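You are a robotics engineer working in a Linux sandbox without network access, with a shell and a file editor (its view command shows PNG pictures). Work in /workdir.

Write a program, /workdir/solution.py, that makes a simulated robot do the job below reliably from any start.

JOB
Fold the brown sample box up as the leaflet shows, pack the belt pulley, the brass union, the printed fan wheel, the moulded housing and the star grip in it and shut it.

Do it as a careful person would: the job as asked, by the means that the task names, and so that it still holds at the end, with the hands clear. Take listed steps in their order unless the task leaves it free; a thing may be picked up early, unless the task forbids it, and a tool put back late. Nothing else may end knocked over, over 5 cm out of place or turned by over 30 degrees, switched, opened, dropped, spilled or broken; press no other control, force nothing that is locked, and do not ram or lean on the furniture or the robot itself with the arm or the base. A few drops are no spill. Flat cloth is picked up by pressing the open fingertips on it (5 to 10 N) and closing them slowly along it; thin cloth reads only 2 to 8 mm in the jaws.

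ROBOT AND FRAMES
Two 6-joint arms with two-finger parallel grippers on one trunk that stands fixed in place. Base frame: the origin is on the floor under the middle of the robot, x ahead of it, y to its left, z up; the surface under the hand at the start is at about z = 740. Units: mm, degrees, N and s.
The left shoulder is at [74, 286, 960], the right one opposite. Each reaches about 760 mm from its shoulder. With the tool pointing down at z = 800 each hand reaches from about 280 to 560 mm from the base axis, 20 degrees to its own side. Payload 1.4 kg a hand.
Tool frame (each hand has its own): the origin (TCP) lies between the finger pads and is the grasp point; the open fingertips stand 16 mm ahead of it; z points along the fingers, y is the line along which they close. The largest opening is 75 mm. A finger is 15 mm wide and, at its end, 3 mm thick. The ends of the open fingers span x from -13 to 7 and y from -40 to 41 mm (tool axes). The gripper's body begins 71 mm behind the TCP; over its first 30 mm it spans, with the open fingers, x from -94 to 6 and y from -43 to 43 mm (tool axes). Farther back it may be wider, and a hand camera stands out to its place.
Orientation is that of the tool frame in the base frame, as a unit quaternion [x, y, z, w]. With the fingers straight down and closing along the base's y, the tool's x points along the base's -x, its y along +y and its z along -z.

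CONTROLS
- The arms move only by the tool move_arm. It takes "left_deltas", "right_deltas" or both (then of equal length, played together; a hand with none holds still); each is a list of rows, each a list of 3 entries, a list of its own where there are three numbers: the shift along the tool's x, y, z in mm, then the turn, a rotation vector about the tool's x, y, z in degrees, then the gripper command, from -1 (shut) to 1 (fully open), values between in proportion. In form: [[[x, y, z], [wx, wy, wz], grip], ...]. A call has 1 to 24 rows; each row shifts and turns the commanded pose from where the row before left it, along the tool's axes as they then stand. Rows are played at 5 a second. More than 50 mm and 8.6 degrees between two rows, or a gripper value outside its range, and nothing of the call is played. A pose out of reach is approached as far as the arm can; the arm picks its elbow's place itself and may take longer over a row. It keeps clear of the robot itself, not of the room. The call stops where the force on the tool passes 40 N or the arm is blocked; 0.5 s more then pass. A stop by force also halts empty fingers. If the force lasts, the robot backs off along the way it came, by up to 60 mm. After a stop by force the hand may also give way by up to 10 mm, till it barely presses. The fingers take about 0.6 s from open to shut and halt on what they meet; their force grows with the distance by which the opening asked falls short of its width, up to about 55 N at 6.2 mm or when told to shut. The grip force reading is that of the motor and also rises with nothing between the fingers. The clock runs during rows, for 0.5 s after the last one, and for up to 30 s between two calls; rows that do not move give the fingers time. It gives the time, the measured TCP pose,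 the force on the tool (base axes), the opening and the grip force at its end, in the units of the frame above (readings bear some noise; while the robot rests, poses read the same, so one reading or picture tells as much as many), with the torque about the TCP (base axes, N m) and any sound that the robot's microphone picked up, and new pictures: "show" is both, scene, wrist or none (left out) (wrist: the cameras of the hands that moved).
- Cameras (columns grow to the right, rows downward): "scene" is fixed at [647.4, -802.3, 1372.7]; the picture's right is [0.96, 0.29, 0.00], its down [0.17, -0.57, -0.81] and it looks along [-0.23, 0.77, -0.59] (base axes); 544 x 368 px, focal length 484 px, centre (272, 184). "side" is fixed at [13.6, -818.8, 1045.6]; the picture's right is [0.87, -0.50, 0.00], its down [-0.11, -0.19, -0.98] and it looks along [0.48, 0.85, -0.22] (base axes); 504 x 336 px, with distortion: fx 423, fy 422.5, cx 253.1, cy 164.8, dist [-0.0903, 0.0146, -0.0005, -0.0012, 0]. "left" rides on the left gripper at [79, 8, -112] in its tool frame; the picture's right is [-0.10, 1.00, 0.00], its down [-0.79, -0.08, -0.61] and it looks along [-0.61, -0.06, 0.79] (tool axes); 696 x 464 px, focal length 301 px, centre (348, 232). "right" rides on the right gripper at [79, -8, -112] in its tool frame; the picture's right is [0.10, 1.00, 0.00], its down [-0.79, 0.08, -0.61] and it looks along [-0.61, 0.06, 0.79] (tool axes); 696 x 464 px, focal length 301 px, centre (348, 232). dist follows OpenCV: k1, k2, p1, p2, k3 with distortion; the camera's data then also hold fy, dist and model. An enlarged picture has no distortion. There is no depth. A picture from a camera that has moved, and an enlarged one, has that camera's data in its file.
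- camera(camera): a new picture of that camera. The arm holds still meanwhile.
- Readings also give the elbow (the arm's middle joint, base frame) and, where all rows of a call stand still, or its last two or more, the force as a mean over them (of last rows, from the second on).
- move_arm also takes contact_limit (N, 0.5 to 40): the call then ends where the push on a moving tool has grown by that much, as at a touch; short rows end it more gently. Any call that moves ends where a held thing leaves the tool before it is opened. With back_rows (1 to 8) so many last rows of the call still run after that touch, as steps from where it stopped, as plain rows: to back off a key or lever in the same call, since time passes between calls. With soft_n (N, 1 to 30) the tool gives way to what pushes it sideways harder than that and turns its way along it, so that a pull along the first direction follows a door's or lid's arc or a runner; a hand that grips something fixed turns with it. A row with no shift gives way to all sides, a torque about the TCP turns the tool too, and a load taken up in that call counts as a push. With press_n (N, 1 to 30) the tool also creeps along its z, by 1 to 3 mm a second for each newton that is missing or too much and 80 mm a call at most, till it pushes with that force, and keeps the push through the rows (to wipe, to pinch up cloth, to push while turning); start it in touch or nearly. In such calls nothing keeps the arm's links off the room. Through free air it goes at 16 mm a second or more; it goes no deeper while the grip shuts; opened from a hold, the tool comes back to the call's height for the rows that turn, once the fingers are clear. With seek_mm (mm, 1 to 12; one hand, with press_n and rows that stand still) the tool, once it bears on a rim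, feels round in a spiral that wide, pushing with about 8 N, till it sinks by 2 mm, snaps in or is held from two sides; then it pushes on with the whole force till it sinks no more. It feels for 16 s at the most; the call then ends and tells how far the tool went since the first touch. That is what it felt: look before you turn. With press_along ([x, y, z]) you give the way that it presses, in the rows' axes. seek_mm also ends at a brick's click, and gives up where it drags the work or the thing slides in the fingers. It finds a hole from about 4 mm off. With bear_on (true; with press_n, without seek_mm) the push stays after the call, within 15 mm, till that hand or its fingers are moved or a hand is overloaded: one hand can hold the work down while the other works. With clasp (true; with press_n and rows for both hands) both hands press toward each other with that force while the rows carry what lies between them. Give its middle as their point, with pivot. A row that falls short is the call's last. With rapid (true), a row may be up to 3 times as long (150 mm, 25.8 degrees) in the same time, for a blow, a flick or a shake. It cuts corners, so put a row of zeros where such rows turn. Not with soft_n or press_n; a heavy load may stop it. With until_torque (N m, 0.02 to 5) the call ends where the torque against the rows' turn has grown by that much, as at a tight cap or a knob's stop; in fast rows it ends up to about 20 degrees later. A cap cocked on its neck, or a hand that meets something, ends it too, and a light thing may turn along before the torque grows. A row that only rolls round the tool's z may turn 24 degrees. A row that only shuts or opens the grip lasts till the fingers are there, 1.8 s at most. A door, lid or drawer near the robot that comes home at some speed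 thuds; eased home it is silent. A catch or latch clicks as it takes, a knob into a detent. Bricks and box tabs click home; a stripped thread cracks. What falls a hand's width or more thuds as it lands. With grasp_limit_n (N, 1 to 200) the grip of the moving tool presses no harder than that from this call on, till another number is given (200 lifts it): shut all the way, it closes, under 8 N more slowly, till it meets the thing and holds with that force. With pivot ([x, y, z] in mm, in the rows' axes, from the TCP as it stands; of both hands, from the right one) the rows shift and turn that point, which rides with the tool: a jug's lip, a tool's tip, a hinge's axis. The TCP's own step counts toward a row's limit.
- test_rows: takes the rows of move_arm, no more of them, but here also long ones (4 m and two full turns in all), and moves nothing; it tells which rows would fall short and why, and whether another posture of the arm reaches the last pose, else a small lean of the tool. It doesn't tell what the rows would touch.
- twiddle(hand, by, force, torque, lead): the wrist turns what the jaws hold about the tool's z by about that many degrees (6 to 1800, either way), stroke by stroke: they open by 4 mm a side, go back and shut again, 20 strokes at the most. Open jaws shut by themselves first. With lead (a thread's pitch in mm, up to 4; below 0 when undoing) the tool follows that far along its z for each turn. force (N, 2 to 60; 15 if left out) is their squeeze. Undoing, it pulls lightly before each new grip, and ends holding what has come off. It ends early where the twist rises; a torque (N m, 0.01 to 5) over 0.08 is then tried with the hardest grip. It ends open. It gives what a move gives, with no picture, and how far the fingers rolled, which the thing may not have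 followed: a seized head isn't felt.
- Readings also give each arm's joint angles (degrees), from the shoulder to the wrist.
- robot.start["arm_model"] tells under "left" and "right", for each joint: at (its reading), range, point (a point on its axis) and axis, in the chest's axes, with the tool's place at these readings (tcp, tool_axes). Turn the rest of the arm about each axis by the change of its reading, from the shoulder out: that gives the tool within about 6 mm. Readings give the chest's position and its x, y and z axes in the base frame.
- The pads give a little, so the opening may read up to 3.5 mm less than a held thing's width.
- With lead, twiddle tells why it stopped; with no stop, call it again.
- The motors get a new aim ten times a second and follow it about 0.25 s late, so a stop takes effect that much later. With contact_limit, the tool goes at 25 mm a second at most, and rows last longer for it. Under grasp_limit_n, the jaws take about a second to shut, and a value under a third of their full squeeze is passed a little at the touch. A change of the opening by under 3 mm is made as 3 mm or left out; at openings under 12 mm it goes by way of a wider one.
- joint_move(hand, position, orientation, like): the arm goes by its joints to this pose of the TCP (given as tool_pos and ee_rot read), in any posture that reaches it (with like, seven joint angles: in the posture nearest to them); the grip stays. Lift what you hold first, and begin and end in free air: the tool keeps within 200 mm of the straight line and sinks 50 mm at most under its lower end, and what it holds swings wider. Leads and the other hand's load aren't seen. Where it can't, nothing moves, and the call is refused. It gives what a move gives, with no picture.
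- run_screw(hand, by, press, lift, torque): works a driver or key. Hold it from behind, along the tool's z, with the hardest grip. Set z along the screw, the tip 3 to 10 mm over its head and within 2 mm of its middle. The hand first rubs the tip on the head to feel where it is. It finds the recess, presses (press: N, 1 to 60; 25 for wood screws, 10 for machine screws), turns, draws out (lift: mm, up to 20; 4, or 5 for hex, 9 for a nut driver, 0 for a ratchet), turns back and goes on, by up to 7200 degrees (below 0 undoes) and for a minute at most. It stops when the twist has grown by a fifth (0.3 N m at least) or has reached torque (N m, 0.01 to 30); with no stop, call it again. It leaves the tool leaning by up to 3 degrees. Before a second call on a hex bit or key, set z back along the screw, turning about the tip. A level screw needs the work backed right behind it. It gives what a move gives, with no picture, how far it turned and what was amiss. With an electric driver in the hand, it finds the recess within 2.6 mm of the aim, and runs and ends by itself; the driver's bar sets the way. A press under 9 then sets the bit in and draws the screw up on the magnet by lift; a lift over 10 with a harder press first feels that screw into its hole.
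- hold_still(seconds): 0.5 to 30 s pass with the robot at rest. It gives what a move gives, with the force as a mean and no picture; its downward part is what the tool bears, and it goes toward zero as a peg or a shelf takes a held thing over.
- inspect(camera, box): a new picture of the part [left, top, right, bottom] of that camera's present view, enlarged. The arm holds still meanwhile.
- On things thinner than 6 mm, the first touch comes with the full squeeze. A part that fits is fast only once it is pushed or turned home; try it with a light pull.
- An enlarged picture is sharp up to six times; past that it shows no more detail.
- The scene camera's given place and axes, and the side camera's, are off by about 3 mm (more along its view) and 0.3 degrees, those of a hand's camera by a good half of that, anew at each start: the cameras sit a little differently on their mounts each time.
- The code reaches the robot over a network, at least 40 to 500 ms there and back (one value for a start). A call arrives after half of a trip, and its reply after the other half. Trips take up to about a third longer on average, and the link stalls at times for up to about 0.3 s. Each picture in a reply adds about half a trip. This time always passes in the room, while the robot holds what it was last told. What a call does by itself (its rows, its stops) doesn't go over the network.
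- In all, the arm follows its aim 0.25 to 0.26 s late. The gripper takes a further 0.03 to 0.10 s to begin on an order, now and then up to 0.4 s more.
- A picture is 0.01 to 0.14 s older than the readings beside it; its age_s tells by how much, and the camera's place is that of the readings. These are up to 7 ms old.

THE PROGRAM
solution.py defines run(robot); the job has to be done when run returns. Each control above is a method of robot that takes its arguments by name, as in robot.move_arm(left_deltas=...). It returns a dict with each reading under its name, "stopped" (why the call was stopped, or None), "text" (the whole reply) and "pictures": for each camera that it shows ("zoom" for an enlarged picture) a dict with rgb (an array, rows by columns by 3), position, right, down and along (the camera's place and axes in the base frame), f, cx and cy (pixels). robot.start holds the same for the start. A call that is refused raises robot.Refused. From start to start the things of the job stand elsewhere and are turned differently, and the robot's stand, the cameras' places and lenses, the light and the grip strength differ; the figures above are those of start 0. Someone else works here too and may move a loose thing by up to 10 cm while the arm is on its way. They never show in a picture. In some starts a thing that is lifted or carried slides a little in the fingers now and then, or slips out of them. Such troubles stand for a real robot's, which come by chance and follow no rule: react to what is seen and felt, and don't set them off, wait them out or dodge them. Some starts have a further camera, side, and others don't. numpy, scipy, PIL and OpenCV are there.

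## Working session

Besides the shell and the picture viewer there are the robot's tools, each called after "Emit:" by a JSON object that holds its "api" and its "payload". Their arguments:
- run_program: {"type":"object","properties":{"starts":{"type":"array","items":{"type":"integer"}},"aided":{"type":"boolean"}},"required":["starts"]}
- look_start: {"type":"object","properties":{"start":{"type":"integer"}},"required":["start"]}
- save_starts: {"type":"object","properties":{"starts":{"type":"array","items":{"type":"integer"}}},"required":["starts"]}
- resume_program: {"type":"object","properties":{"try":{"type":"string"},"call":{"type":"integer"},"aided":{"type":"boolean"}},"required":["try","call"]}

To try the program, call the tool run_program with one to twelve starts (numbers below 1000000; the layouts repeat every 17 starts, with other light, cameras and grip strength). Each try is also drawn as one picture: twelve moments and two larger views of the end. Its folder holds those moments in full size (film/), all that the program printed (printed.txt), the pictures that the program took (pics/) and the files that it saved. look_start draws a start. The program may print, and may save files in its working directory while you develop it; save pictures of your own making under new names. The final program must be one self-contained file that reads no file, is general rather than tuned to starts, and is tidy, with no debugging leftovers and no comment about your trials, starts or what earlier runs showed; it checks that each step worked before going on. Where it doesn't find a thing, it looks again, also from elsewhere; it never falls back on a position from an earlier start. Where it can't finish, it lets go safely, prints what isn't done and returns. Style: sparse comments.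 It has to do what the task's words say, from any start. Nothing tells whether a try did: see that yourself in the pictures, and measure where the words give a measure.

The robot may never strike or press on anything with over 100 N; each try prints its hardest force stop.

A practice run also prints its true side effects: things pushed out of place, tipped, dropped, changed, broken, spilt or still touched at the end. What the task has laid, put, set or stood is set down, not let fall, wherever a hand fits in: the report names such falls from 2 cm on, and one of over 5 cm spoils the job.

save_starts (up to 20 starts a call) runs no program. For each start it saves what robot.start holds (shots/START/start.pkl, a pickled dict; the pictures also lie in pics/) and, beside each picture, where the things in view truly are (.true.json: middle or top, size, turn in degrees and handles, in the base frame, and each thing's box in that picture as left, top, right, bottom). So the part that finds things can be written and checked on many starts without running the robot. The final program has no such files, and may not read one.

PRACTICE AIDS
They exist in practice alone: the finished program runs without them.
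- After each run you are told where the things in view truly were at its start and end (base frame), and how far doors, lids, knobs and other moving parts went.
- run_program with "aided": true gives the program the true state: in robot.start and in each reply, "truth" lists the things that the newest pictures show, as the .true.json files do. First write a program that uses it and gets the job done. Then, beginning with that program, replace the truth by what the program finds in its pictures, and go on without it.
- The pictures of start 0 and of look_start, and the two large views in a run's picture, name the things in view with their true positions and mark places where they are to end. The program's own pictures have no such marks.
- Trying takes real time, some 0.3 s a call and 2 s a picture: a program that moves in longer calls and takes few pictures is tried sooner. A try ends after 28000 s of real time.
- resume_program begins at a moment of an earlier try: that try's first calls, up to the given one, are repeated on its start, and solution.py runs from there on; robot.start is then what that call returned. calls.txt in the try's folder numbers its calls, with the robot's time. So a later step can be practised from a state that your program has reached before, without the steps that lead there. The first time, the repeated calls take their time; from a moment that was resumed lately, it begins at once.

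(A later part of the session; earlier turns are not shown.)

```bash
cd /workdir && sed -n 670,903p src/f_job.py
```

```text
    def grasp(self, k, part, others):
        """The way to take a part across a narrow side, with room for the fingers and the arm."""
        level = self.world.box()[2, 3]
        obstacles = np.vstack([self.world.rim()] + [np.c_[p, np.full(len(p), level + 18)] for p in others])
        options = []
        for azimuth in range(0, 360, 5):
            R = facing(-Z, lean(azimuth, 0))
            flat = part @ R[:2, :2]
            centre = R[:2, :2] @ (flat.min(0) + flat.max(0)) / 2
            width = np.ptp(flat[:, 1])
            for tilt, spare in ((0, 20), (0, 10), (15, 20), (30, 20)):
                way = tip_at(R @ rot(Y, -tilt), A([*centre, level + 3.5 + tilt / 20]), min(75, width + spare))
                cost = width + tilt / 2 - spare * .7 + abs(ik(k, way.M)[0][5] - 40) / 40 - 3 * min(room(k, way.M) - 8, 0)
                cost -= min(at(way.M, HULL)[:, 0].min() - 185, 0) + 2 * min(clearance(way.M, way.width, obstacles), 8)
                options.append((cost, way))
        return min(options, key=lambda option: option[0])[1]

    def pick(self, k, part, parts, on_card):
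        """The way in which the hand has taken the part, and the other parts."""
        way = self.grasp(k, part, [p for p in parts if p is not part])
        self.travel({k: way.shifted(Z * 66, width=75)}, 70, np.eye(4), look=True)
        seen = self.parts_seen(k, on_card)
        others = [p for p in seen + parts if is_new(p, [part])]
        for part in [p for p in seen if not is_new(p, [part])][:1]:
            way = self.grasp(k, part, others)
            self.go({k: [way.shifted(Z * 66), way.shifted(Z * 30), way.but(speed=10)]}, np.eye(4), rest=1)
            if apart(self.hands.where(k), way.M) < 10:
                self.hands.squeeze(k, 25)
                rep(self, f'took {I(middle(part))} {way.width:.0f}', k)  #D
                if self.hands.reply[k + '_width'] > 10:
                    return way.but(width=0), others
            self.go({k: [way.but(speed=8), way, way.shifted(Z * 66)]}, np.eye(4))
        return None, others

    def fetch(self, k, part, parts, deliver, on_card=False):
        """Picks the part up and delivers it. False if it has slipped out on the way."""
        B = self.world.box()
        u, v, _ = at(inv(B), [*middle(part), TABLE])
        if self.has_tray() and u > 70 and abs(v) < 140:
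            self.slide(B @ pose(None, -Y * np.sign(v) * (160 - abs(v))))
            self.let_go()
            self.scan(*SIGN)
        way, others = self.pick(k, part, parts, on_card)
        if way is None:
            self.missed.append(part)
            return True
        try:
            deliver(k, way, others)
            return True
        except Slipped:
            rep(self, 'slipped', k)  #D
            self.slips += 1
            check(self.slips < 12, 'the parts keep slipping out of the fingers')
            way = Way(self.hands.where(k))
            self.go({k: [way, way.shifted(Z * (TABLE + 90 - way.M[2, 3]))]}, np.eye(4))
            return False
        finally:
            self.hands.limit = 200

    def set_down(self, k, way, frame=None):
        self.go({k: [way.shifted(Z * 12, speed=12), way.but(speed=5, push=-2 * Z)]}, frame, rest=2, carrying=True)
        rep(self, 'put', k)  #D
        if self.hands.reply[k + '_width'] < 10:
            raise Slipped('the hand is empty')
        check(at(self.here(k).M, TIP)[2] < 22, 'the part cannot be set down')
        way = way.but(width=self.hands.reply[k + '_width'] + 9)
        self.go({k: [way.but(push=-2 * Z)] * 3 + [way, way.shifted(Z * 20, speed=10), way.shifted(Z * 62)]}, frame)

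    def put(self, k, way, _):
        s, R = SIGN[k], way.M[:3, :3]
        u, v = max(self.spots, key=lambda spot: spot[1] * s)
        goal = tip_at(rot(Z, 90 * s - np.degrees(np.arctan2(R[1, 0], R[0, 0]))) @ R, A([u, v, at(way.M, TIP)[2] - TABLE + 2.8]), 0)
        if not self.in_tray(way.M[:2, 3]):
            self.travel({k: goal.shifted([0, 160 * s - v, 22])}, 28, carrying=True, look=True)
            hits, misses = self.votes[k].sum(1)
            check(misses < 15 + hits / 2, 'the box has moved')
        self.travel({k: goal.shifted(Z * 22)}, 28, carrying=True)
        self.set_down(k, goal)
        self.spots.remove((u, v))

    def in_tray(self, p):
        return (abs(at(inv(self.world.box()), [*p, TABLE])[:2]) < [80, 91]).all()

    def tidy_tray(self):
        """Picks up what has fallen into the tray and sets it down in a free place."""
        for k, s in [*SIGN.items()] * 2:
            self.travel({k: tip_at(facing(-Z, Y * s), A([0, 10 * s, 105]), 75)}, look=True)
            seen = self.parts_seen(k, True)
            packed = at(self.world.box(), [(*spot, 0) for spot in SPOTS if spot not in self.spots] + [(0, 999, 0)])[:, :2]
            strays = [p for p in seen if self.in_tray(middle(p)) and cdist([middle(p)], packed).min() > 22]
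            mine = [p for p in strays if self.can_take(k, p)]
            if mine and self.spots:
                self.fetch(k, mine[0], seen, self.put, True)
            self.scan(k)
            if k == 'right' and not strays:
                break

    def pack(self):
        self.scan(*SIGN)
        for x, y in ((290, 290), (400, 260), (300, 400), (270, 200), (420, 420), (470, 250)):
            for k in SIGN:
                while self.spots:
                    self.scan(k, x=x, y=y)
                    seen = self.parts_seen(k)
                    mine = [p for p in seen if self.can_take(k, p) and not self.in_tray(middle(p))]
                    if not mine:
                        break
                    if not self.fetch(k, mine[0], seen, self.put):
                        self.scan(*SIGN)
                        self.tidy_tray()
        check(not self.spots, 'not all parts were found')

    def swing_lid(self):
        """One hand holds the tray; the other, astride the lid, swings it over and guides the tuck in."""
        k, o = 'right', 'left'
        s = SIGN[k]

        def astride(back, lid, force=0, gap=0, **more):
            azimuth, dip, roll, r, v = (np.interp(back + lid, [40, 100, 112, 150], values) for values in (
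                [68, 90, 90, 90], [28, 52, 52, 52], [40, 0, 0, -12], [100, 94, 94, 97], [58, 58, 58, -52]))
            z = lean(-s * azimuth, dip)
            R = facing(z, s * np.cross(lean(0, roll), z))
            F = flap_frame('lid', {**self.world.angles(), 'back': back, 'lid': lid})
            M, pt = touching(R, F, r, v * np.sign(F[1, 1]) * s, 127.5, 87.5, gap, 37.5 * np.sign(R[0, 1]))
            return Way(M, 75, F[:3, 2] * force, pt, **more)

        def shoehorn(u, z, roll, back, down):
            """The front pad's lower corner at u, z, while the rear finger bears on the lid."""
            R = facing(-Y * s * cos(52) - rot(Y, -roll) @ Z * sin(52), Y * s)
            corner = A([4, -37.5 * np.sign(R[0, 1]), 15])
            return tip_at(R, A([u, -52 * s, z]), 75, (back, 0, -down), corner, torque=Y * .075 * down, speed=4)

        def hold(push=(0, 0, 0), up=0):
            return tip_at(facing(lean(100 * s, 28), -X), A([-30, -s * (87.5 + up / 2), 47 + up]), 0, push, speed=8)
        back, lid = self.world.angle('back'), self.world.angle('lid')
        start = astride(back, lid, gap=10)
        names = ['back', 'lid', 'tuck', 'left wing', 'right wing']  #D
        self.travel({k: start.shifted([-15, 45 * s, 15]), o: hold(up=20)}, ceiling=130)
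        self.go({k: start.but(speed=12), o: [hold(), hold((1.5, 0, -14))]})
        rep(self, 'astride', o, names=names, zoom=([120, 0, 60], 260))  #D
        self.go({k: [astride(a, max(lid, 5), 1.3, speed=12) for a in (50, 65, 80, 90) if a > back]
                 + [astride(90, max(lid, 22), 2.2, speed=10)]})
        rep(self, 'upright', o, names=names)  #D
        self.go({k: [astride(90, max(lid, a), 1.7, speed=10) for a in (35, 48, 60, 64)], o: hold((.5, .7 * s, -14))})
        rep(self, f'l64 {I(self.here(k).M[:3, 3] - astride(90, 64).M[:3, 3])}', o, names=names, zoom=([0, 0, 70], 260))  #D
        check(apart(self.here(k).M, astride(90, 64).M) < 24, 'the lid does not come down')

        def pads():
            corner = shoehorn(0, 0, 0, 0, 0).pt
            return at(self.here(k).M, [corner, corner * [1, -1, 1]])
        self.go({k: shoehorn(-84, 77, 12, 0, 2), o: hold((0, 0, -16))})
        for force in (.4, 1.3, 2.2, 3.1):
            self.go({k: shoehorn(-53, 65, 12, force, 2.5)}, rest=1)
            rep(self, f'push {force} {I(pads().ravel())}', k, names=names, zoom=([-20, 0, 60], 220))  #D
            if pads()[0, 0] > -56:
                break
        self.go({k: [shoehorn(-54, 58, 13, force - 2, 3.5), shoehorn(-53, 44, 13, -1.8, 5)]}, rest=1)
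        rep(self, f'down {I(pads().ravel())}', k, names=names, zoom=([-20, 0, 60], 220))  #D
        self.go({k: shoehorn(-65, 46, 10, -3.5, 3.5)}, rest=1)
        rep(self, f'forth {I(pads().ravel())}', k, names=names, zoom=([-20, 0, 60], 220))  #D
        self.go({k: [shoehorn(-68, 57, 0, -3, 3.5), shoehorn(-85, 60, -2, -2, 2.5)]}, rest=1)
        rep(self, f'off {I(pads().ravel())}', k, names=names, zoom=([-20, 0, 60], 220))  #D
        self.go({o: [hold(), hold(up=30), hold(up=70)], k: [shoehorn(-85, 63, -2, -1, 1), shoehorn(-88, 82, -2, 0, 0)]})
        rep(self, 'up', k, names=names, zoom=([-20, 0, 60], 220))  #D

    def shut(self):
        k = 'right'
        if not self.at_home(20, 7):
            self.straighten()
        if self.world.angle('lid') < 28:
            self.nudge_wings()
            self.overlook(70)
            rep(self, 'looked', 'left', names=['left wing', 'right wing', 'back'], zoom=([120, 0, 60], 260))  #D
        R, spot = facing(lean(-90 * SIGN[k], 65), Y * SIGN[k]), A([-52, 0, 50])
        if self.world.angle('lid') < 74:
            self.swing_lid()
        else:
            self.travel({k: tip_at(R, spot + Z * 55, 26)})
        self.go({k: [tip_at(R, spot + Z * up, 26, -Z * f, speed=v) for up, f, v in ((35, 0, 15), (0, 3, 5), (0, 10, 4))]}, rest=2)
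        rep(self, 'pressed', k, names=['back', 'lid', 'tuck', 'left wing', 'right wing'], zoom=([-20, 0, 60], 220))  #D
        self.go({k: [tip_at(R, spot + Z * up, 26, speed=v) for up, v in ((2, 5), (14, 5), (60, 30))]})
        for name, angle in (('back', 90), ('lid', 92), ('tuck', 87)):
            self.world.expect(name, angle, 3)

    def steps(self):
        return [Step('find the box', self.calibrate),
                Step('make room', self.clear),
                Step('straighten the blank', self.straighten),
                *[Step(f'raise the {k} side', partial(self.raise_side, k), 0, {f'{k} side': 50}) for k in SIGN],
                *[Step(f'fold the {k} ears in', partial(self.fold_ears, k), 0, {f'{k} front ear': 40, f'{k} back ear': 50}) for k in SIGN],
                Step('roll the front wall', self.roll_front, 0, {'front': 80, 'top': 60, 'inner': 60}),
                Step('square the back ears', self.square_ears, 60, {f'{k} back ear': 81 for k in SIGN}),
                Step('raise the back wall', self.raise_back, 90, {'back': 20}),
                Step('fold the tuck', self.fold_tuck, 90, {'tuck': 45}),
                Step('fold the wings', self.fold_wings, 90, {f'{k} wing': 62 for k in SIGN}),
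                Step('pack the parts', self.pack, 70),
                Step('shut the lid', self.shut, 0, {'back': 80, 'lid': 85})]

    def reached(self, step):
        return all(self.world.angle(name) > angle for name, angle in step.least.items())

    def attempt(self, step, tries=4):
        """Does the step and sees whether it has worked. Gives the trouble if it cannot be done."""
        for i in range(tries):
            try:
                if i:
                    self.recover(step)
                if not (i and step.least and self.reached(step)):
                    step.action()
                if step.u is not None:
                    self.overlook(step.u)
                    self.refold(step.least, [k for k in SIGN if k != self.holder])
                    rep(self, 'seen ' + I(map(self.world.angle, step.least)), names=step.least)  #D
                    check(self.reached(step), 'the card has sprung back')
                return None
            except (Failed, self.robot.Refused, np.linalg.LinAlgError) as error:
                trouble = str(error)
                failed(self, i, error)  #D
        return trouble


def run(robot):
    job = Job(robot)
    steps, trouble = job.steps(), None
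    while steps and not trouble:
        trouble = job.attempt(steps[0])
        steps = steps[trouble is None:]
    with suppress(Failed, robot.Refused):
        job.withdraw() if trouble else job.scan(*SIGN)
    if trouble:
        print(f'Gave up: {trouble}. Not done: {", ".join(step.name for step in steps)}.')
    else:
        print('The box is folded, packed and shut.')
```

```bash
cd /workdir && cp -r src tmp/src_bak5 && dev/final && (python3 -m pyflakes solution.py 2>&1 | head); sed -n 1,270p solution.py
```

```text
1585 lines
python3.13: No module named pyflakes
"""Folds the mailer box, packs the five parts and shuts the lid."""
import itertools
import re
from collections import namedtuple
from contextlib import suppress
from functools import partial

import cv2
import numpy as np
from scipy.spatial.distance import cdist
from scipy.spatial.transform import Rotation

A = np.array
SIGN = {'left': 1, 'right': -1}
OTHER = {'left': 'right', 'right': 'left'}
X, Y, Z = np.eye(3)
TABLE = 740


class Failed(Exception):
    pass


class Slipped(Failed):
    pass


def check(condition, trouble):
    if not condition:
        raise Failed(trouble)


def pose(R=None, p=(0, 0, 0)):
    M = np.eye(4)
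    if R is not None:
        M[:3, :3] = R
    M[:3, 3] = p
    return M


def unit(v):
    return A(v, float) / np.linalg.norm(v)


def rot(axis, deg):
    x, y, z = unit(axis)
    K = A([[0, -z, y], [z, 0, -x], [-y, x, 0]])
    return np.eye(3) + sin(deg) * K + (1 - cos(deg)) * K @ K


def sin(deg):
    return np.sin(np.radians(deg))


def cos(deg):
    return np.cos(np.radians(deg))


def inv(M):
    return pose(M[:3, :3].T, -M[:3, :3].T @ M[:3, 3])


def at(M, P):
    return A(P, float) @ M[:3, :3].T + M[:3, 3]


def turn_of(M):
    return Rotation.from_matrix(M[:3, :3]).as_rotvec(degrees=True)


def twist(d):
    return pose(Rotation.from_rotvec(d[3:6], degrees=True).as_matrix(), d[:3])


def about(axis, deg, p):
    R = rot(axis, deg)
    return pose(R, p - R @ A(p, float))


def blend(M0, M1, t, pt):
    R = M0[:3, :3] @ Rotation.from_rotvec(turn_of(inv(M0) @ M1) * t, degrees=True).as_matrix()
    return pose(R, at(M0, pt) * (1 - t) + at(M1, pt) * t - R @ pt)


def apart(M0, M1):
    return np.linalg.norm(M1[:3, 3] - M0[:3, 3])


def lean(azimuth, dip):
    return A([cos(azimuth) * cos(dip), sin(azimuth) * cos(dip), -sin(dip)])


TIP = A([0, 0, 16.])


def hand(p, z, x, pt=TIP):
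    """Tool pose with its point pt at p, the fingers along z and the camera toward x."""
    z = unit(z)
    x = unit(x - z * np.dot(x, z))
    R = np.stack([x, np.cross(z, x), z], 1)
    return pose(R, p - R @ A(pt, float))


def finger_section(z):
    """Where a finger begins and ends along x, and its thickness."""
    return (np.interp(-z, [-16, -13, 12, 32, 52], v) for v in ([-4, -9, -33, -52, -98], [3, 5, 5, 5, 5], [2, 2.5, 6, 14, 22]))


def finger_points(width=0):
    """Points on the long edges of both fingers."""
    z = np.arange(16, -56, -1.)
    back, front, thick = finger_section(z)
    return np.vstack([np.c_[x, s * (width / 2 + y), z] for x in (back, front) for y in (0 * z, thick) for s in (1, -1)])


def clearance(M, width, points):
    """How far the points keep from the fingers and from the space between them."""
    x, y, z = at(inv(M), points).T
    back, front, thick = finger_section(z)
    return np.max([x - front, back - x, abs(y) - width / 2 - thick, 10 * (z - 16)], 0).min()


HULL = A([(x, y, z) for x in np.linspace(-94, 6, 8) for y in np.linspace(-43, 43, 7) for z in (-68, -86)]
         + [(30 * cos(a) - 44, 30 * sin(a), z) for a in range(0, 360, 30) for z in range(-100, -200, -15)]
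         + [(x, y, z) for x in (70, 96) for y in (-18, 0, 18) for z in (-135, -109)]
         + [(x, 0, -122) for x in range(-10, 80, 15)]
         + [(x, y, z) for x, z in ((-52, -32), (-75, -42), (-98, -52), (5, -40)) for y in (-16, 16)])


# ---------------------------------------------------------------- arm

STIFF = np.radians([80, 80, 80, 10, 10, 10])
LIMITS = A([[-145, -86, 19, -87.5, 2.5, -117.5], [170, 116, 173, 87.5, 177.5, 117.5]])
FRICTION = A([.1, .35, .22, .22, .26, .2])
FLEX = A([0, .034, .067, .45, .7, 0])
MASSES = [(0, [0, 0, 0]), (1.4, [0, 0, 132]), (1, [-50, 0, 125]), (.45, [0, 0, 50]), (.4, [0, 0, 20]), (.75, [3, 0, 70])]


def chain(k, q):
    s = SIGN[k]
    axes = [-s * Z, Y, Y, Y, -s * X, -s * Z]
    steps = [(60, 300 * s, 960), (20, 0, 0), (0, 0, 264), (-60, 0, 245), (0, 0, 74), (0, 0, 0)]
    M, joints = np.eye(4), []
    for axis, step, a in zip(axes, steps, q - A([0, 0, 0, 0, 90, 0])):
        M = M @ pose(rot(axis, a), step)
        joints.append((M[:3, :3] @ axis, M))
    return joints, M @ pose(None, (44, 0, 166.3))


def fk(k, q):
    return chain(k, q)[1]


def ik(k, M):
    """Joint angles and the reach to spare."""
    s = SIGN[k]
    z, x = M[:3, 2], M[:3, 0]
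    W = at(M, [-44, 0, -166.3]) - [60, 300 * s, 960]
    az = np.arctan2(W[1], W[0])
    r = A([np.cos(az), np.sin(az), 0])
    pitch = np.arctan2(z @ r, z[2]) % (2 * np.pi)
    side = np.arcsin(np.clip(z @ np.cross(Z, r), -1, 1))
    a, b = np.hypot(W[0], W[1]) - 20 - 74 * np.sin(pitch), W[2] - 74 * np.cos(pitch)
    d = np.hypot(a, b)
    e = np.arccos(np.clip((d * d - 264 ** 2 - 252.2 ** 2) / (2 * 264 * 252.2), -1, 1))
    q2 = np.arctan2(a, b) - np.arctan2(252.2 * np.sin(e), 264 + 252.2 * np.cos(e))
    x0 = r * np.cos(pitch) - Z * np.sin(pitch)
    roll = np.arctan2(np.cross(x0, x) @ z, x0 @ x)
    q = np.degrees([-s * az, q2, e, pitch - q2 - e, s * side, -s * roll])
    return q + [0, 0, 13.76, -13.76, 90, 0], 516.2 - d


def room(k, M):
    """How far a pose lies inside the arm's limits, roughly in degrees."""
    q, spare = ik(k, M)
    return min(spare / 2, 88 - abs(q[3]), q[4] - 2, 178 - q[4], 118 - abs(q[5]))


def gap(left, right):
    """The distance between the two grippers and wrists."""
    points = []
    for k, M in zip(SIGN, (left, right)):
        wrist = chain(k, ik(k, M)[0])[0][3][1]
        points.append(np.vstack([at(M, HULL), at(wrist, [[-65, 0, 75], [-5, 0, 30], [0, 0, -3]])]))
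    radius = np.r_[np.full(len(HULL), 4), 38, 48, 52]
    return (cdist(*points) - radius - radius[:, None]).min()


def sag(k, q):
    joints = chain(k, q)[0]
    loads = [(m, at(M, c)) for (m, c), (_, M) in zip(MASSES, joints)]
    torque = [sum(m * (p - M[:3, 3]) for m, p in loads[i:]) @ np.cross(axis, Z) * .00981
              for i, (axis, M) in enumerate(joints)]
    return FLEX * torque


# ---------------------------------------------------------------- box
# Box frame: x from the front wall to the lid, y to the left, origin under the middle of the floor.

def mirrored(half):
    return half + [(u, -v) for u, v in half[::-1]]


def panels():
    """name: (parent, outline when flat); the outline's closing edge is the crease."""
    P = {'floor': (None, mirrored([(-69, 91.3), (69, 91.3)])),
         'front': ('floor', mirrored([(-69, 92.7), (-114.5, 92.7)])),
         'top': ('front', mirrored([(-114.5, 88.8), (-121.3, 88.8)])),
         'inner': ('top', mirrored([(-121.3, 89.1), (-163.9, 85.7), (-163.9, 67.5), (-166.9, 65.5),
                                    (-166.9, 34), (-163.9, 32)])),
         'back': ('floor', mirrored([(69, 92.4), (114.5, 92.4)])),
         'lid': ('back', mirrored([(114.5, 87.5), (242, 87.5)])),
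         'tuck': ('lid', mirrored([(242, 82.9), (280.4, 71.4)]))}
    half = {'side': ('floor', [(-66.3, 91.3), (-66.3, 136.9), (66.3, 136.9), (66.3, 91.3)]),
            'front ear': ('side', [(-66.3, 94.4), (-124.3, 94.4), (-124.3, 124.9), (-104, 134.9), (-66.3, 134.9)]),
            'back ear': ('side', [(66.3, 94.4), (119.3, 94.4), (119.3, 124.8), (100, 134.9), (66.3, 134.9)]),
            'wing': ('lid', [(121.3, 86), (123, 94.5), (127.5, 101.5), (135, 108.7), (147, 116.8), (162, 124.4),
                             (223, 124.4), (237.3, 86)])}
    for k, s in SIGN.items():
        for name, (parent, points) in half.items():
            P[f'{k} {name}'] = (f'{k} side' if parent == 'side' else parent, [(u, s * v) for u, v in points])
    return {n: (parent, A([(u, v, HALF_CARD) for u, v in points])) for n, (parent, points) in P.items()}


HALF_CARD = 1.4
PANELS = panels()
FLAPS = list(PANELS)[1:]
CREASES = {}
for _name in FLAPS:
    _rim = PANELS[_name][1]
    _axis = unit(_rim[-1] - _rim[0])
    CREASES[_name] = (_axis * np.sign(np.cross(_axis, _rim.mean(0) - _rim[0])[2]), _rim[0])


def folded(angles):
    """Each panel's move away from its flat place."""
    F = {'floor': np.eye(4)}
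    for n in FLAPS:
        F[n] = F[PANELS[n][0]] @ about(CREASES[n][0], angles[n], CREASES[n][1])
    return F


def flap_frame(name, angles):
    """Origin in the middle of the crease, x toward the free edge, z the way it folds."""
    axis, rim = CREASES[name][0], PANELS[name][1]
    return folded(angles)[name] @ pose(np.stack([np.cross(Z, axis), -axis, Z], 1), (rim[0] + rim[-1]) / 2)


def rim_points():
    rows = []
    for i, name in enumerate(FLAPS):
        rim = PANELS[name][1]
        spin = np.sign(np.cross(rim, np.roll(rim, -1, 0))[:, 2].sum())
        for j, (a, b) in enumerate(zip(rim, np.roll(rim, -1, 0))):
            crease = j == len(rim) - 1
            shared = any(PANELS[c][0] == name and abs(np.cross(CREASES[c][0], [a, b] - CREASES[c][1])).max() < 2
                         for c in FLAPS)
            length = np.linalg.norm(b - a)
            if length > 8 and not shared:
                d = (b - a) / length
                rows += [(a + d * t, d, spin * np.cross(d, Z), i, crease)
                         for t in np.linspace(2.5, length - 2.5, max(2, int(length / 4)))]
    return [A(column) for column in zip(*rows)]


RIM, RIM_ALONG, RIM_OUT, RIM_FLAP, RIM_CREASE = rim_points()


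# ---------------------------------------------------------------- seeing
```

```bash
cd /workdir && sed -n 270,755p solution.py
```

```text
def tints(pic, blur=.6):
    """The picture with its colour cast taken out, and where it shows card (1) or the green table (-1)."""
    rgb = cv2.GaussianBlur(pic['rgb'].astype(np.float32), (0, 0), blur)
    green = rgb[..., 1] - rgb[..., ::2].mean(2) > .11 * (rgb.mean(2) + 10)
    if green.sum() > 3000:
        gain = A([136, 180, 165]) / np.median(rgb[green], 0)
        rgb *= gain / gain.mean()
    r, g, b = (rgb / (rgb.mean(2, keepdims=True) + 10)).transpose(2, 0, 1)
    card, table = (r - g > .06) & (r - b > .22), (r - g < -.1) & (2 * g - r - b > .15) & (rgb[..., 1] > 42)
    return rgb, np.ascontiguousarray(card - table.astype(np.float32))


def project(pic, P):
    return P[..., :2] / np.maximum(P[..., 2:], 5) * pic['f'] + [pic['cx'] - .5, pic['cy'] - .5]


def sample(image, m):
    m = m.astype(np.float32)
    return cv2.remap(image, m[..., 0], m[..., 1], cv2.INTER_LINEAR, borderValue=np.nan)


def fingertip(pic, guess):
    """The pixel where a finger's outline has narrowed to 8 px."""
    u, v = np.round(guess).astype(int)
    patch = pic['rgb'][v - 16:v + 16, u - 20:u + 21].mean(2)
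    lo, hi = np.percentile(patch, [4, 70])
    dark = cv2.resize(patch, None, fx=4, fy=4) < (lo + hi) / 2
    width = dark.sum(1) / 4
    i = np.argmax(width >= 8)
    if hi < 2 * lo + 20 or width[:8].any() or not 0 < i < 110:
        return None
    rows = np.arange(i - 4, i + 5)
    column = np.nonzero(dark[rows])[1].mean()
    row = np.polyval(np.polyfit(width[rows], rows, 1), 8)
    return A([u - 20, v - 16]) + (A([column, row]) - 1.5) / 4


def agrees(votes):
    return votes[0].sum() > 15 + 3 * votes[1].sum()


class View:
    """One hand camera picture with the joint angles at which it was taken."""

    def __init__(self, k, pic, tool, q, width):
        self.k, self.pic, self.q = k, pic, q
        self.mount = inv(tool) @ hand(pic['position'], pic['along'], pic['right'], (0, 0, 0))
        self.rgb, self.kind = tints(pic)
        self.red = self.rgb[..., 0] - self.rgb[..., 1]
        self.fingers, points = np.zeros(self.kind.shape, np.uint8), finger_points(width + .1)
        for s in (1, -1):
            outline = project(pic, at(inv(self.mount), points[(points[:, 1] * s > 0) & (points[:, 2] < 8)]))
            cv2.fillConvexPoly(self.fingers, cv2.convexHull(np.round(outline).astype(np.int32)), 1)
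        self.kind[self.fingers > 0] = 0

    def silhouette(self, C, F):
        mask = np.zeros(self.kind.shape, np.uint8)
        for name, (_, rim) in PANELS.items():
            P = at(C @ F[name], rim)
            if P[:, 2].max() > 20:
                m = project(self.pic, P)
                cv2.fillPoly(mask, [np.round(np.clip(m, -2e4, 2e4) * 8).astype(np.int32)], 1, shift=3)
        return mask


class World:
    """Kalman filter over both arms' errors (base, joints, camera mount), the box's pose and its creases."""
    ARM = {'left': 0, 'right': 18}
    BOX = 36
    FLAP = {name: 42 + i for i, name in enumerate(FLAPS)}

    def __init__(self, table):
        arm = [8, 5, 1.5, .2, .4, .01, .8, .5, .6, 2.5, 2.5, 2.5, 1.2, 1.2, 3, .15, .15, .15]
        self.x = np.zeros(42 + len(FLAPS))
        for k, i in self.ARM.items():
            self.x[i:i + 9] = [-2, 0, -.4, .17 * SIGN[k], -.95, 0, 0, .5, -.25]
        self.x[self.BOX + 2] = table
        self.P = np.diag(A(arm * 2 + [30, 30, .3, .01, .01, 10] + [.05] * len(FLAPS)) ** 2)
        self.last = {}
        self.play = dict.fromkeys(FLAPS, 0)

    def base(self, k, x):
        origin = pose(None, (60, 300 * SIGN[k], 960))
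        return origin @ twist(x[self.ARM[k]:]) @ inv(origin)

    def tool(self, k, q, x=None):
        x = self.x if x is None else x
        i = self.ARM[k]
        return self.base(k, x) @ fk(k, q + x[i + 6:i + 12])

    def joints(self, k, M):
        i = self.ARM[k]
        q = ik(k, inv(self.base(k, self.x)) @ M)[0] - self.x[i + 6:i + 12]
        return q - sag(k, q)

    def camera(self, view, x=None):
        x = self.x if x is None else x
        return self.tool(view.k, view.q, x) @ view.mount @ twist(x[self.ARM[view.k] + 12:])

    def box(self, x=None):
        b = (self.x if x is None else x)[self.BOX:]
        return pose(rot(Z, b[5]) @ rot(Y, b[4]) @ rot(X, b[3]), b[:3])

    def angles(self, x=None):
        return dict(zip(FLAPS, (self.x if x is None else x)[42:]))

    def angle(self, name):
        return self.x[self.FLAP[name]]

    def rim(self):
        """Points on the flaps' edges, in the base frame."""
        F = folded(self.angles())
        return np.vstack([at(self.box() @ F[name], RIM[RIM_FLAP == i]) for i, name in enumerate(FLAPS)])

    def reset(self, i, value, spread):
        self.x[i] = value
        self.P[i], self.P[:, i] = 0, 0
        self.P[i, i] = spread ** 2

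    def expect(self, name, value, spread):
        self.reset(self.FLAP[name], value, spread)
        self.play[name] = 1.5 * spread

    def place(self, B):
        self.x[self.BOX:self.BOX + 2] = B[:2, 3]
        self.x[self.BOX + 5] = np.degrees(np.arctan2(B[1, 0], B[0, 0]))

    def loosen(self, mm, deg):
        for j, spread in ((0, mm), (1, mm), (5, deg)):
            self.P[self.BOX + j, self.BOX + j] += spread ** 2

    def fit_mount(self, view):
        s, i = SIGN[view.k], self.ARM[view.k] + 12
        for mark in ([5, -38.9 * s, 14], [5.05, 39.4 * s, 14]):
            def pixel(d):
                return project(view.pic, at(inv(view.mount @ twist(d)), mark))
            d = self.x[i:i + 6]
            seen = fingertip(view.pic, pixel(d))
            if seen is not None:
                H = np.zeros((2, len(self.x)))
                H[:, i:i + 6] = A([pixel(d + e * .01) - pixel(d) for e in np.eye(6)]).T / .01
                S, miss = H @ self.P @ H.T + np.eye(2) * .3, seen - pixel(d)
                if miss @ np.linalg.solve(S, miss) < 14:
                    K = self.P @ H.T @ np.linalg.inv(S)
                    self.x, self.P = self.x + K @ miss, self.P - K @ H @ self.P

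    def outline(self, view, x):
        """Points on the box's outline: pixels, outward normals, and how they move with x and with camera play."""
        def seen_from(y):
            return inv(self.camera(view, y)) @ self.box(y)
        C, F = seen_from(x), folded(self.angles(x))
        M = A([C @ F[n] for n in FLAPS])[RIM_FLAP]
        R = M[:, :3, :3]
        P, along, out = (np.einsum('nij,nj->ni', R, v) for v in (RIM, RIM_ALONG, RIM_OUT))
        P += M[:, :3, 3]
        across = np.cross(P, along)
        across /= np.linalg.norm(across, axis=1)[:, None]
        across *= np.sign((across * out).sum(1))[:, None]
        rise = abs((across * R[:, :, 2]).sum(1))
        P += across * (HALF_CARD * np.where(RIM_CREASE, 1, rise * np.where((P * out).sum(1) < 0, .2, 1)))[:, None]
        m = project(view.pic, P)
        normal = across[:, :2] / np.linalg.norm(across[:, :2], axis=1)[:, None]
        mask = view.silhouette(C, F).astype(np.float32)
        px = view.pic['f'] / np.maximum(P[:, 2], 5)
        beyond = sample(mask, m[:, None] + normal[:, None] * (A([2, 4])[None] + .6 * px[:, None])[..., None])
        keep = (P[:, 2] > 25) & (beyond.sum(1) == 0)
        P, m, normal, px, flap = P[keep], m[keep], normal[keep], px[keep], RIM_FLAP[keep]
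        grad = np.c_[normal, -(normal * P[:, :2]).sum(1) / P[:, 2]] * px[:, None]
        play = np.c_[grad, np.radians(np.cross(P, grad))]
        J = np.zeros((len(P), len(x)))
        for j in [*range(self.ARM[view.k], self.ARM[view.k] + 18), *range(self.BOX, self.BOX + 6)]:
            D = seen_from(x + np.eye(len(x))[j] * .01) @ inv(C)
            J[:, j] = play @ np.r_[D[:3, 3], turn_of(D)] / .01
        for i, name in enumerate(FLAPS):
            rows = flap == i
            while name != 'floor':
                axis, point = (C @ F[name])[:3, :3] @ CREASES[name][0], at(C @ F[name], CREASES[name][1])
                J[rows, self.FLAP[name]] = play[rows] @ np.r_[np.radians(np.cross(point, axis)), axis]
                name = PANELS[name][0]
        return m, normal, px, np.c_[J, play], flap

    @staticmethod
    def edges(view, m, normal, reach):
        """How far along each normal the picture turns from card to table."""
        ts = np.arange(-reach.max() - 3, reach.max() + 3.1, .5)
        S = m[:, None] + normal[:, None] * ts[None, :, None]
        kind, red = sample(view.kind, S), sample(view.red, S)
        fall = np.nan_to_num(red[:, 4:-8] - red[:, 8:-4])
        far = abs(ts[6:-6]) / reach[:, None]
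        score = np.where((kind[:, :-12] > .4) & (kind[:, 12:] < -.4) & (far <= 1), fall * (1 - .3 * far), 0)
        k = score.argmax(1)
        window = red[np.arange(len(k))[:, None], k[:, None] + np.arange(13)]
        share = np.clip((window - window[:, -1:]) / (window[:, :1] - window[:, -1:] + 1e-6), 0, 1)
        return np.nan_to_num(ts[k] + .5 * (share.sum(1) - .5)), score.max(1) > 4

    def fit(self, view, spread, start):
        """Fits the outline. Gives the state, its covariance, and for each flap the points for and against."""
        n = len(self.x)
        prior = np.zeros((n + 6, n + 6))
        prior[:n, :n], prior[n:, n:] = spread, np.diag(A([.3, .3, .3, .05, .05, .05]) ** 2)
        know, d, P = np.linalg.inv(prior), np.r_[start, np.zeros(6)], prior
        for shrink in (1, .6, .35, .2, .1, .05, 0, 0):
            m, normal, px, J, flap = self.outline(view, self.x + d[:n])
            if len(m) < 10:
                return self.x, self.P, np.zeros((2, len(FLAPS)), int)
            m += normal * (J[:, n:] @ d[n:])[:, None]
            reach = np.clip(3 * np.sqrt((J @ (shrink ** 2 * prior + (shrink < 1) * P) * J).sum(1)), 3, 45)
            off, found = self.edges(view, m, normal, reach)
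            noise, step = .4 + (.45 * px) ** 2, np.zeros(n + 6)
            for soft in (reach / 2, reach / 4, reach / 6):
                miss = off - J @ step
                w = found / noise / (1 + (miss / np.maximum(soft, .5 + .15 * px)) ** 2) ** 2
                P = np.linalg.inv(know + J.T @ (J * w[:, None]))
                step = P @ (J.T @ (w * off) - know @ d)
            d += step
        good = found & (abs(off - J @ step) < .8 + .4 * px)
        inside, outside = (sample(view.kind, (m + normal * (J @ step + s * (1.5 + px))[:, None])[None])[0] for s in (-1, 1))
        bad = (inside < -.6) | (outside > .6)
        votes = A([np.bincount(flap[rows], minlength=len(FLAPS)) for rows in (good, bad & ~good)])
        return self.x + d[:n], (P + P.T)[:n, :n] / 2, votes

    def update(self, view):
        """Takes a picture in, looking farther afield if it disagrees. Gives each flap's points for and against."""
        i, n = self.ARM[view.k] + 6, len(self.x)
        moved = np.minimum(abs(view.q - self.last.get(view.k, view.q)), 60)
        self.P[range(i, i + 6), range(i, i + 6)] += A([.03, .03, .03, .08, .08, .08]) ** 2 * moved / 30
        self.last[view.k] = view.q
        loose = np.zeros(n)
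        loose[self.BOX:] = [8, 8, 0, 0, 0, 3] + [self.play[name] for name in FLAPS]
        chance, best = np.random.default_rng(0), None
        for attempt in range(7):
            spread = self.P + np.diag(loose ** 2) * min(attempt, 2) ** 2 / 2
            x, P, votes = self.fit(view, spread, chance.normal(0, 1.2 * loose) * (attempt > 2))
            score = votes[0].sum() - votes[1].sum() - 6 * (attempt > 0)
            if best is None or score > best[0]:
                best = score, x, P, votes
            if best[3][1].sum() < 3 + .05 * best[3][0].sum():
                break
        _, x, P, votes = best
        if agrees(votes):
            self.x, self.P = x, P
        return votes

    def refold(self, views, *names):
        """Searches these creases' angles anew, and takes them if the card is covered much better. Gives the gain."""
        shots = [(view, inv(self.camera(view)) @ self.box()) for view in views]

        def cover(angles):
            F = folded({**self.angles(), **dict(zip(names, angles))})
            return sum(cv2.sumElems(view.kind * view.silhouette(C, F))[0] for view, C in shots)
        best = max(itertools.product(range(0, 109, 6), repeat=len(names)), key=cover)
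        gain = cover(best) - cover(())
        if gain > 900:
            for name, angle in zip(names, best):
                self.expect(name, angle, 4)
        return gain


def camera_pose(pic):
    return hand(pic['position'], pic['along'], pic['right'], (0, 0, 0))


def search_box(shots, angles, guess, mm, deg):
    """The box's pose near the guess that best covers the card in the (picture, camera pose) pairs."""
    F, P = folded(angles), []
    for name, (_, rim) in PANELS.items():
        grid = np.mgrid[-170:290:17, -136:140:17].reshape(2, -1).T.astype(float)
        inside = [p for p in grid if cv2.pointPolygonTest(rim[:, :2].astype(np.float32), tuple(p), False) > 0]
        P += [at(F[name], [*p, HALF_CARD]) for p in inside]
    maps = [(tints(pic, .8)[1], pic, inv(C)) for pic, C in shots]
    for count in (13, 4, 4):
        shifts = np.stack(np.meshgrid(*[np.linspace(-mm, mm, 2 * count + 1)] * 2, [0]), -1).reshape(-1, 1, 3)
        best = -np.inf, guess
        for turn in np.linspace(-deg, deg, count + 1 + count % 2):
            B = guess @ pose(rot(Z, turn))
            Q = at(B, P) + shifts
            score = sum(np.nan_to_num(sample(kind, project(pic, at(C, Q)))).mean(1) for kind, pic, C in maps)
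            best = max(best, (score.max(), pose(None, shifts[score.argmax(), 0]) @ B), key=lambda pair: pair[0])
        guess, mm, deg = best[1], 1.5 * mm / count, 2.5 * deg / count
    return guess


def footprint(pic, C, pixels, heights):
    """The outline that a thing showing these pixels can have at both heights."""
    rays = np.c_[(pixels + .5 - [pic['cx'], pic['cy']]) / pic['f'], np.ones(len(pixels))] @ C[:3, :3].T
    if rays[:, 2].max() > -.3:
        return None
    cuts = [cv2.convexHull((C[:2, 3] + rays[:, :2] * (z - C[2, 3]) / rays[:, 2:]).astype(np.float32)) for z in heights]
    area, shared = cv2.intersectConvexConvex(*cuts)
    return shared[:, 0] if area > 250 else None


def blobs(view, C, level, mask):
    """The patches of the mask that are seen whole: their pixels, their footprint and its length."""
    mask = cv2.morphologyEx(mask.astype(np.uint8), cv2.MORPH_CLOSE, np.ones((3, 3), np.uint8))
    mask = cv2.morphologyEx(mask, cv2.MORPH_OPEN, cv2.getStructuringElement(cv2.MORPH_ELLIPSE, (7, 7)))
    count, labels, boxes, _ = cv2.connectedComponentsWithStats(mask)
    for i in np.flatnonzero(boxes[1:, 4] > 200) + 1:
        patch = labels == i
        if not (patch[[0, -1]].any() or patch[:, [0, -1]].any() or view.fingers[patch].any()):
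            part = footprint(view.pic, C, np.argwhere(patch)[:, ::-1], (level + 2, level + 16))
            if part is not None and min(cv2.minAreaRect(part)[1]) > 14:
                yield patch, part, cdist(part, part).max()


def find_parts(view, C, level, box, on_card):
    """Outlines, in the base frame, of the small things on the table and, if asked, on the card."""
    rgb, kind = tints(view.pic, .8)
    r, g, b = rgb.transpose(2, 0, 1)
    box = cv2.dilate(box, np.ones((9, 9))) > 0
    card = box & (kind > 0)
    yellow = g - b - (np.median((g - b)[card] / (r - b)[card]) if card.sum() > 500 else .53) * (r - b)
    warm, blue = r - b > .24 * (r + 5), b - r > .3 * (b + 5)
    other = (kind > -1) & ~(box & warm & (abs(yellow) < 9))
    found, huddled = list(blobs(view, C, level, other)), other & box & on_card
    for patch, _, length in found:
        huddled |= patch & (54 < length < 130)
    for colour in (warm & (yellow > 0), warm & (yellow < 0), blue, ~warm & ~blue):
        found += blobs(view, C, level, huddled & colour)
    parts = []
    for patch, part, length in found:
        if length < 54 and (on_card or box[patch].mean() < .6) and is_new(part, parts):
            parts.append(part)
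    return parts


def middle(part):
    return A(cv2.minAreaRect(part)[0])


def is_new(part, parts):
    return all(np.linalg.norm(middle(part) - middle(other)) > 22 for other in parts)


# ---------------------------------------------------------------- moving

class Way:
    """A true tool pose to pass, with the push (at the tool point pt) and the twist to be exerted there."""

    def __init__(self, M, width=None, push=(0, 0, 0), pt=TIP, torque=(0, 0, 0), speed=30, swing=False):
        self.M, self.width, self.speed, self.swing = M, width, speed, swing
        self.push, self.pt, self.torque = A(push, float), A(pt, float), A(torque, float)

    def but(self, **changes):
        return Way(**{**vars(self), **changes})

    def moved(self, D, **changes):
        return self.but(M=D @ self.M, **changes)

    def shifted(self, d, **changes):
        return self.moved(pose(None, d), **changes)

    def seen_from(self, B):
        return self.moved(B, push=B[:3, :3] @ self.push, torque=B[:3, :3] @ self.torque)

    def load(self, k, q):
        joints, M = chain(k, q)
        p = at(M, self.pt)
        return A([axis @ (np.cross(p - J[:3, 3], self.push) / 1000 + self.torque) for axis, J in joints])


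class Hands:
    def __init__(self, robot, world):
        self.robot, self.world, self.reply = robot, world, robot.start
        self.sent = {k: self.reading(k) for k in SIGN}
        self.width = {k: self.reply[k + '_width'] for k in SIGN}
        self.drift = {k: np.zeros(6) for k in SIGN}
        self.aim = {k: ik(k, self.sent[k])[0] for k in SIGN}
        self.load = {k: np.zeros(6) for k in SIGN}
        self.clicks, self.limit, self.lost = 0, 200, set()

    def reading(self, k):
        return pose(Rotation.from_quat(self.reply[k + '_ee_rot']).as_matrix(), self.reply[k + '_tool_pos'])

    def joints(self, k):
        q = ik(k, self.reading(k))[0]
        return q + sag(k, q) + .08 * (q - ik(k, self.sent[k])[0]) - [.1 * self.drift[k][0], 0, 0, 0, 0, 0]

    def where(self, k):
        return self.world.tool(k, self.joints(k))

    def bearing(self, k):
        """The force that the hand exerts."""
        return -A(self.reply[k + '_ft_force'])

    def view(self, k):
        pic = self.reply['pictures'].get(k) or self.robot.camera(camera=k)['pictures'][k]
        return View(k, pic, self.reading(k), self.joints(k), self.reply[k + '_width'])

    def leg(self, k, way):
        """The way from the present aim as a function of 0..1, and the rows it needs."""
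        q0, q1, load0 = self.aim[k], self.world.joints(k, way.M), self.load[k]
        M0, M1, load1 = fk(k, q0), fk(k, q1), way.load(k, q1)

        def point(t):
            q = q0 + (q1 - q0) * t if way.swing else ik(k, blend(M0, M1, t, way.pt))[0]
            return q, load0 + (load1 - load0) * t
        marks = [fk(k, q + load / STIFF) for q, load in map(point, np.linspace(0, 1, 7))]
        steps = [inv(a) @ b for a, b in zip(marks, marks[1:])]
        need = 6 * max(max(np.linalg.norm(D[:3, 3]) / way.speed,
                           np.linalg.norm(turn_of(D)) / min(7.2, 1.5 + way.speed / 3)) for D in steps)
        return point, max(1, int(np.ceil(need)))

    def move(self, plan, rest=0, look=False, **options):
        """plan: for each hand a list of ways, played leg by leg together. False if the arm was stopped."""
        plan = {k: ways if isinstance(ways, list) else [ways] for k, ways in plan.items()}
        rows = {k: [] for k in plan}
        for i in range(max(map(len, plan.values()))):
            ways = {k: ways[min(i, len(ways) - 1)] for k, ways in plan.items()}
            legs = {k: self.leg(k, way) for k, way in ways.items()}
            n = max(need for _, need in legs.values())
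            for k, way in ways.items():
                first = self.width[k]
                change = 0 if way.width is None else way.width - first
                stages = max(1, abs(change) // 3.5)
                for j in range(n):
                    self.width[k] = first + change * np.ceil(stages * (j + 1) / n) / stages
                    q, self.load[k] = legs[k][0]((j + 1) / n)
                    self.drift[k] = np.clip(self.drift[k] + (q - self.aim[k]) / .3, -1, 1)
                    self.aim[k] = q
                    q = q + 1.08 * self.load[k] / STIFF + FRICTION * self.drift[k]
                    rows[k].append((fk(k, np.clip(q, *LIMITS)), self.width[k]))
        return self.play({k: r + r[-1:] * (3 if look else rest) for k, r in rows.items()}, look, **options)

    def squeeze(self, k, force):
        self.width[k], self.limit = 0, force
        self.send({k: [(self.sent[k], 0)] * 4})

    def commanded(self, k):
        """The commanded pose as the motors' effort gives it away."""
        q = ik(k, self.reading(k))[0]
        effort = Way(None, push=self.bearing(k), pt=np.zeros(3), torque=-A(self.reply[k + '_ft_torque']))
        return fk(k, q + effort.load(k, q) / STIFF)

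    def resync(self, k):
        """In free air: makes sure that the robot's commanded pose is the one reckoned with here."""
        M = self.sent[k]
        with suppress(self.robot.Refused):
            self.reply = self.robot.joint_move(hand=k, position=M[:3, 3].tolist(), like=list(self.reply[k + '_joint angles']),
                                               orientation=Rotation.from_matrix(M[:3, :3]).as_quat().tolist())
            self.lost.discard(k)

    def send(self, rows, **options):
        for k in rows:
            options[k + '_deltas'] = []
            for M, width in rows[k]:
                D = inv(self.sent[k]) @ M
                d = np.r_[D[:3, 3], turn_of(D)]
                d /= max(1, np.linalg.norm(d[:3]) / 49, np.linalg.norm(d[3:]) / 8.5)
                self.sent[k] = self.sent[k] @ twist(d)
                options[k + '_deltas'].append([d[:3].tolist(), d[3:].tolist(), float(np.clip(width / 37.5 - 1, -1, 1))])
        self.reply = self.robot.move_arm(grasp_limit_n=self.limit, **options)
        self.clicks += str(self.reply.get('heard')).count('click')

    def play(self, rows, look, carrying=False):
        """Plays the rows, taking up the thread again where the controller has cut in."""
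        done, total, patience = 0, max(map(len, rows.values())), 4
        while done < total:
            last = done + 24 >= total
            self.send({k: r[done:done + 24] for k, r in rows.items()}, **({'show': 'wrist'} if look and last else {}))
            stop = self.reply['stopped']
            if stop:
                self.lost = set(SIGN) - set(rows)
                for k in SIGN:
                    if k in rows or apart(self.commanded(k), self.reading(k)) < apart(self.commanded(k), self.sent[k]) - 15:
                        self.sent[k] = self.reading(k)
                patience -= 1
                if carrying or 'left the tool' not in stop or patience < 0:
                    for k in rows:
                        self.aim[k], self.load[k] = ik(k, self.sent[k])[0], np.zeros(6)
                    return False
                done = min(done + int(re.search(r'row (\d+)', stop)[1]) - 1, max(0, total - 3))
                continue
            done += 24
            for k in rows:
                if re.search(k + ' hand out of reach', self.reply['text']):
                    self.sent[k] = self.commanded(k)
                    self.lost.add(k)
                    if last and patience > 3:
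                        rows, done, total, patience = {k: r[-1:] * 4 for k, r in rows.items()}, 0, 4, 3
        return True


# ---------------------------------------------------------------- the job
```

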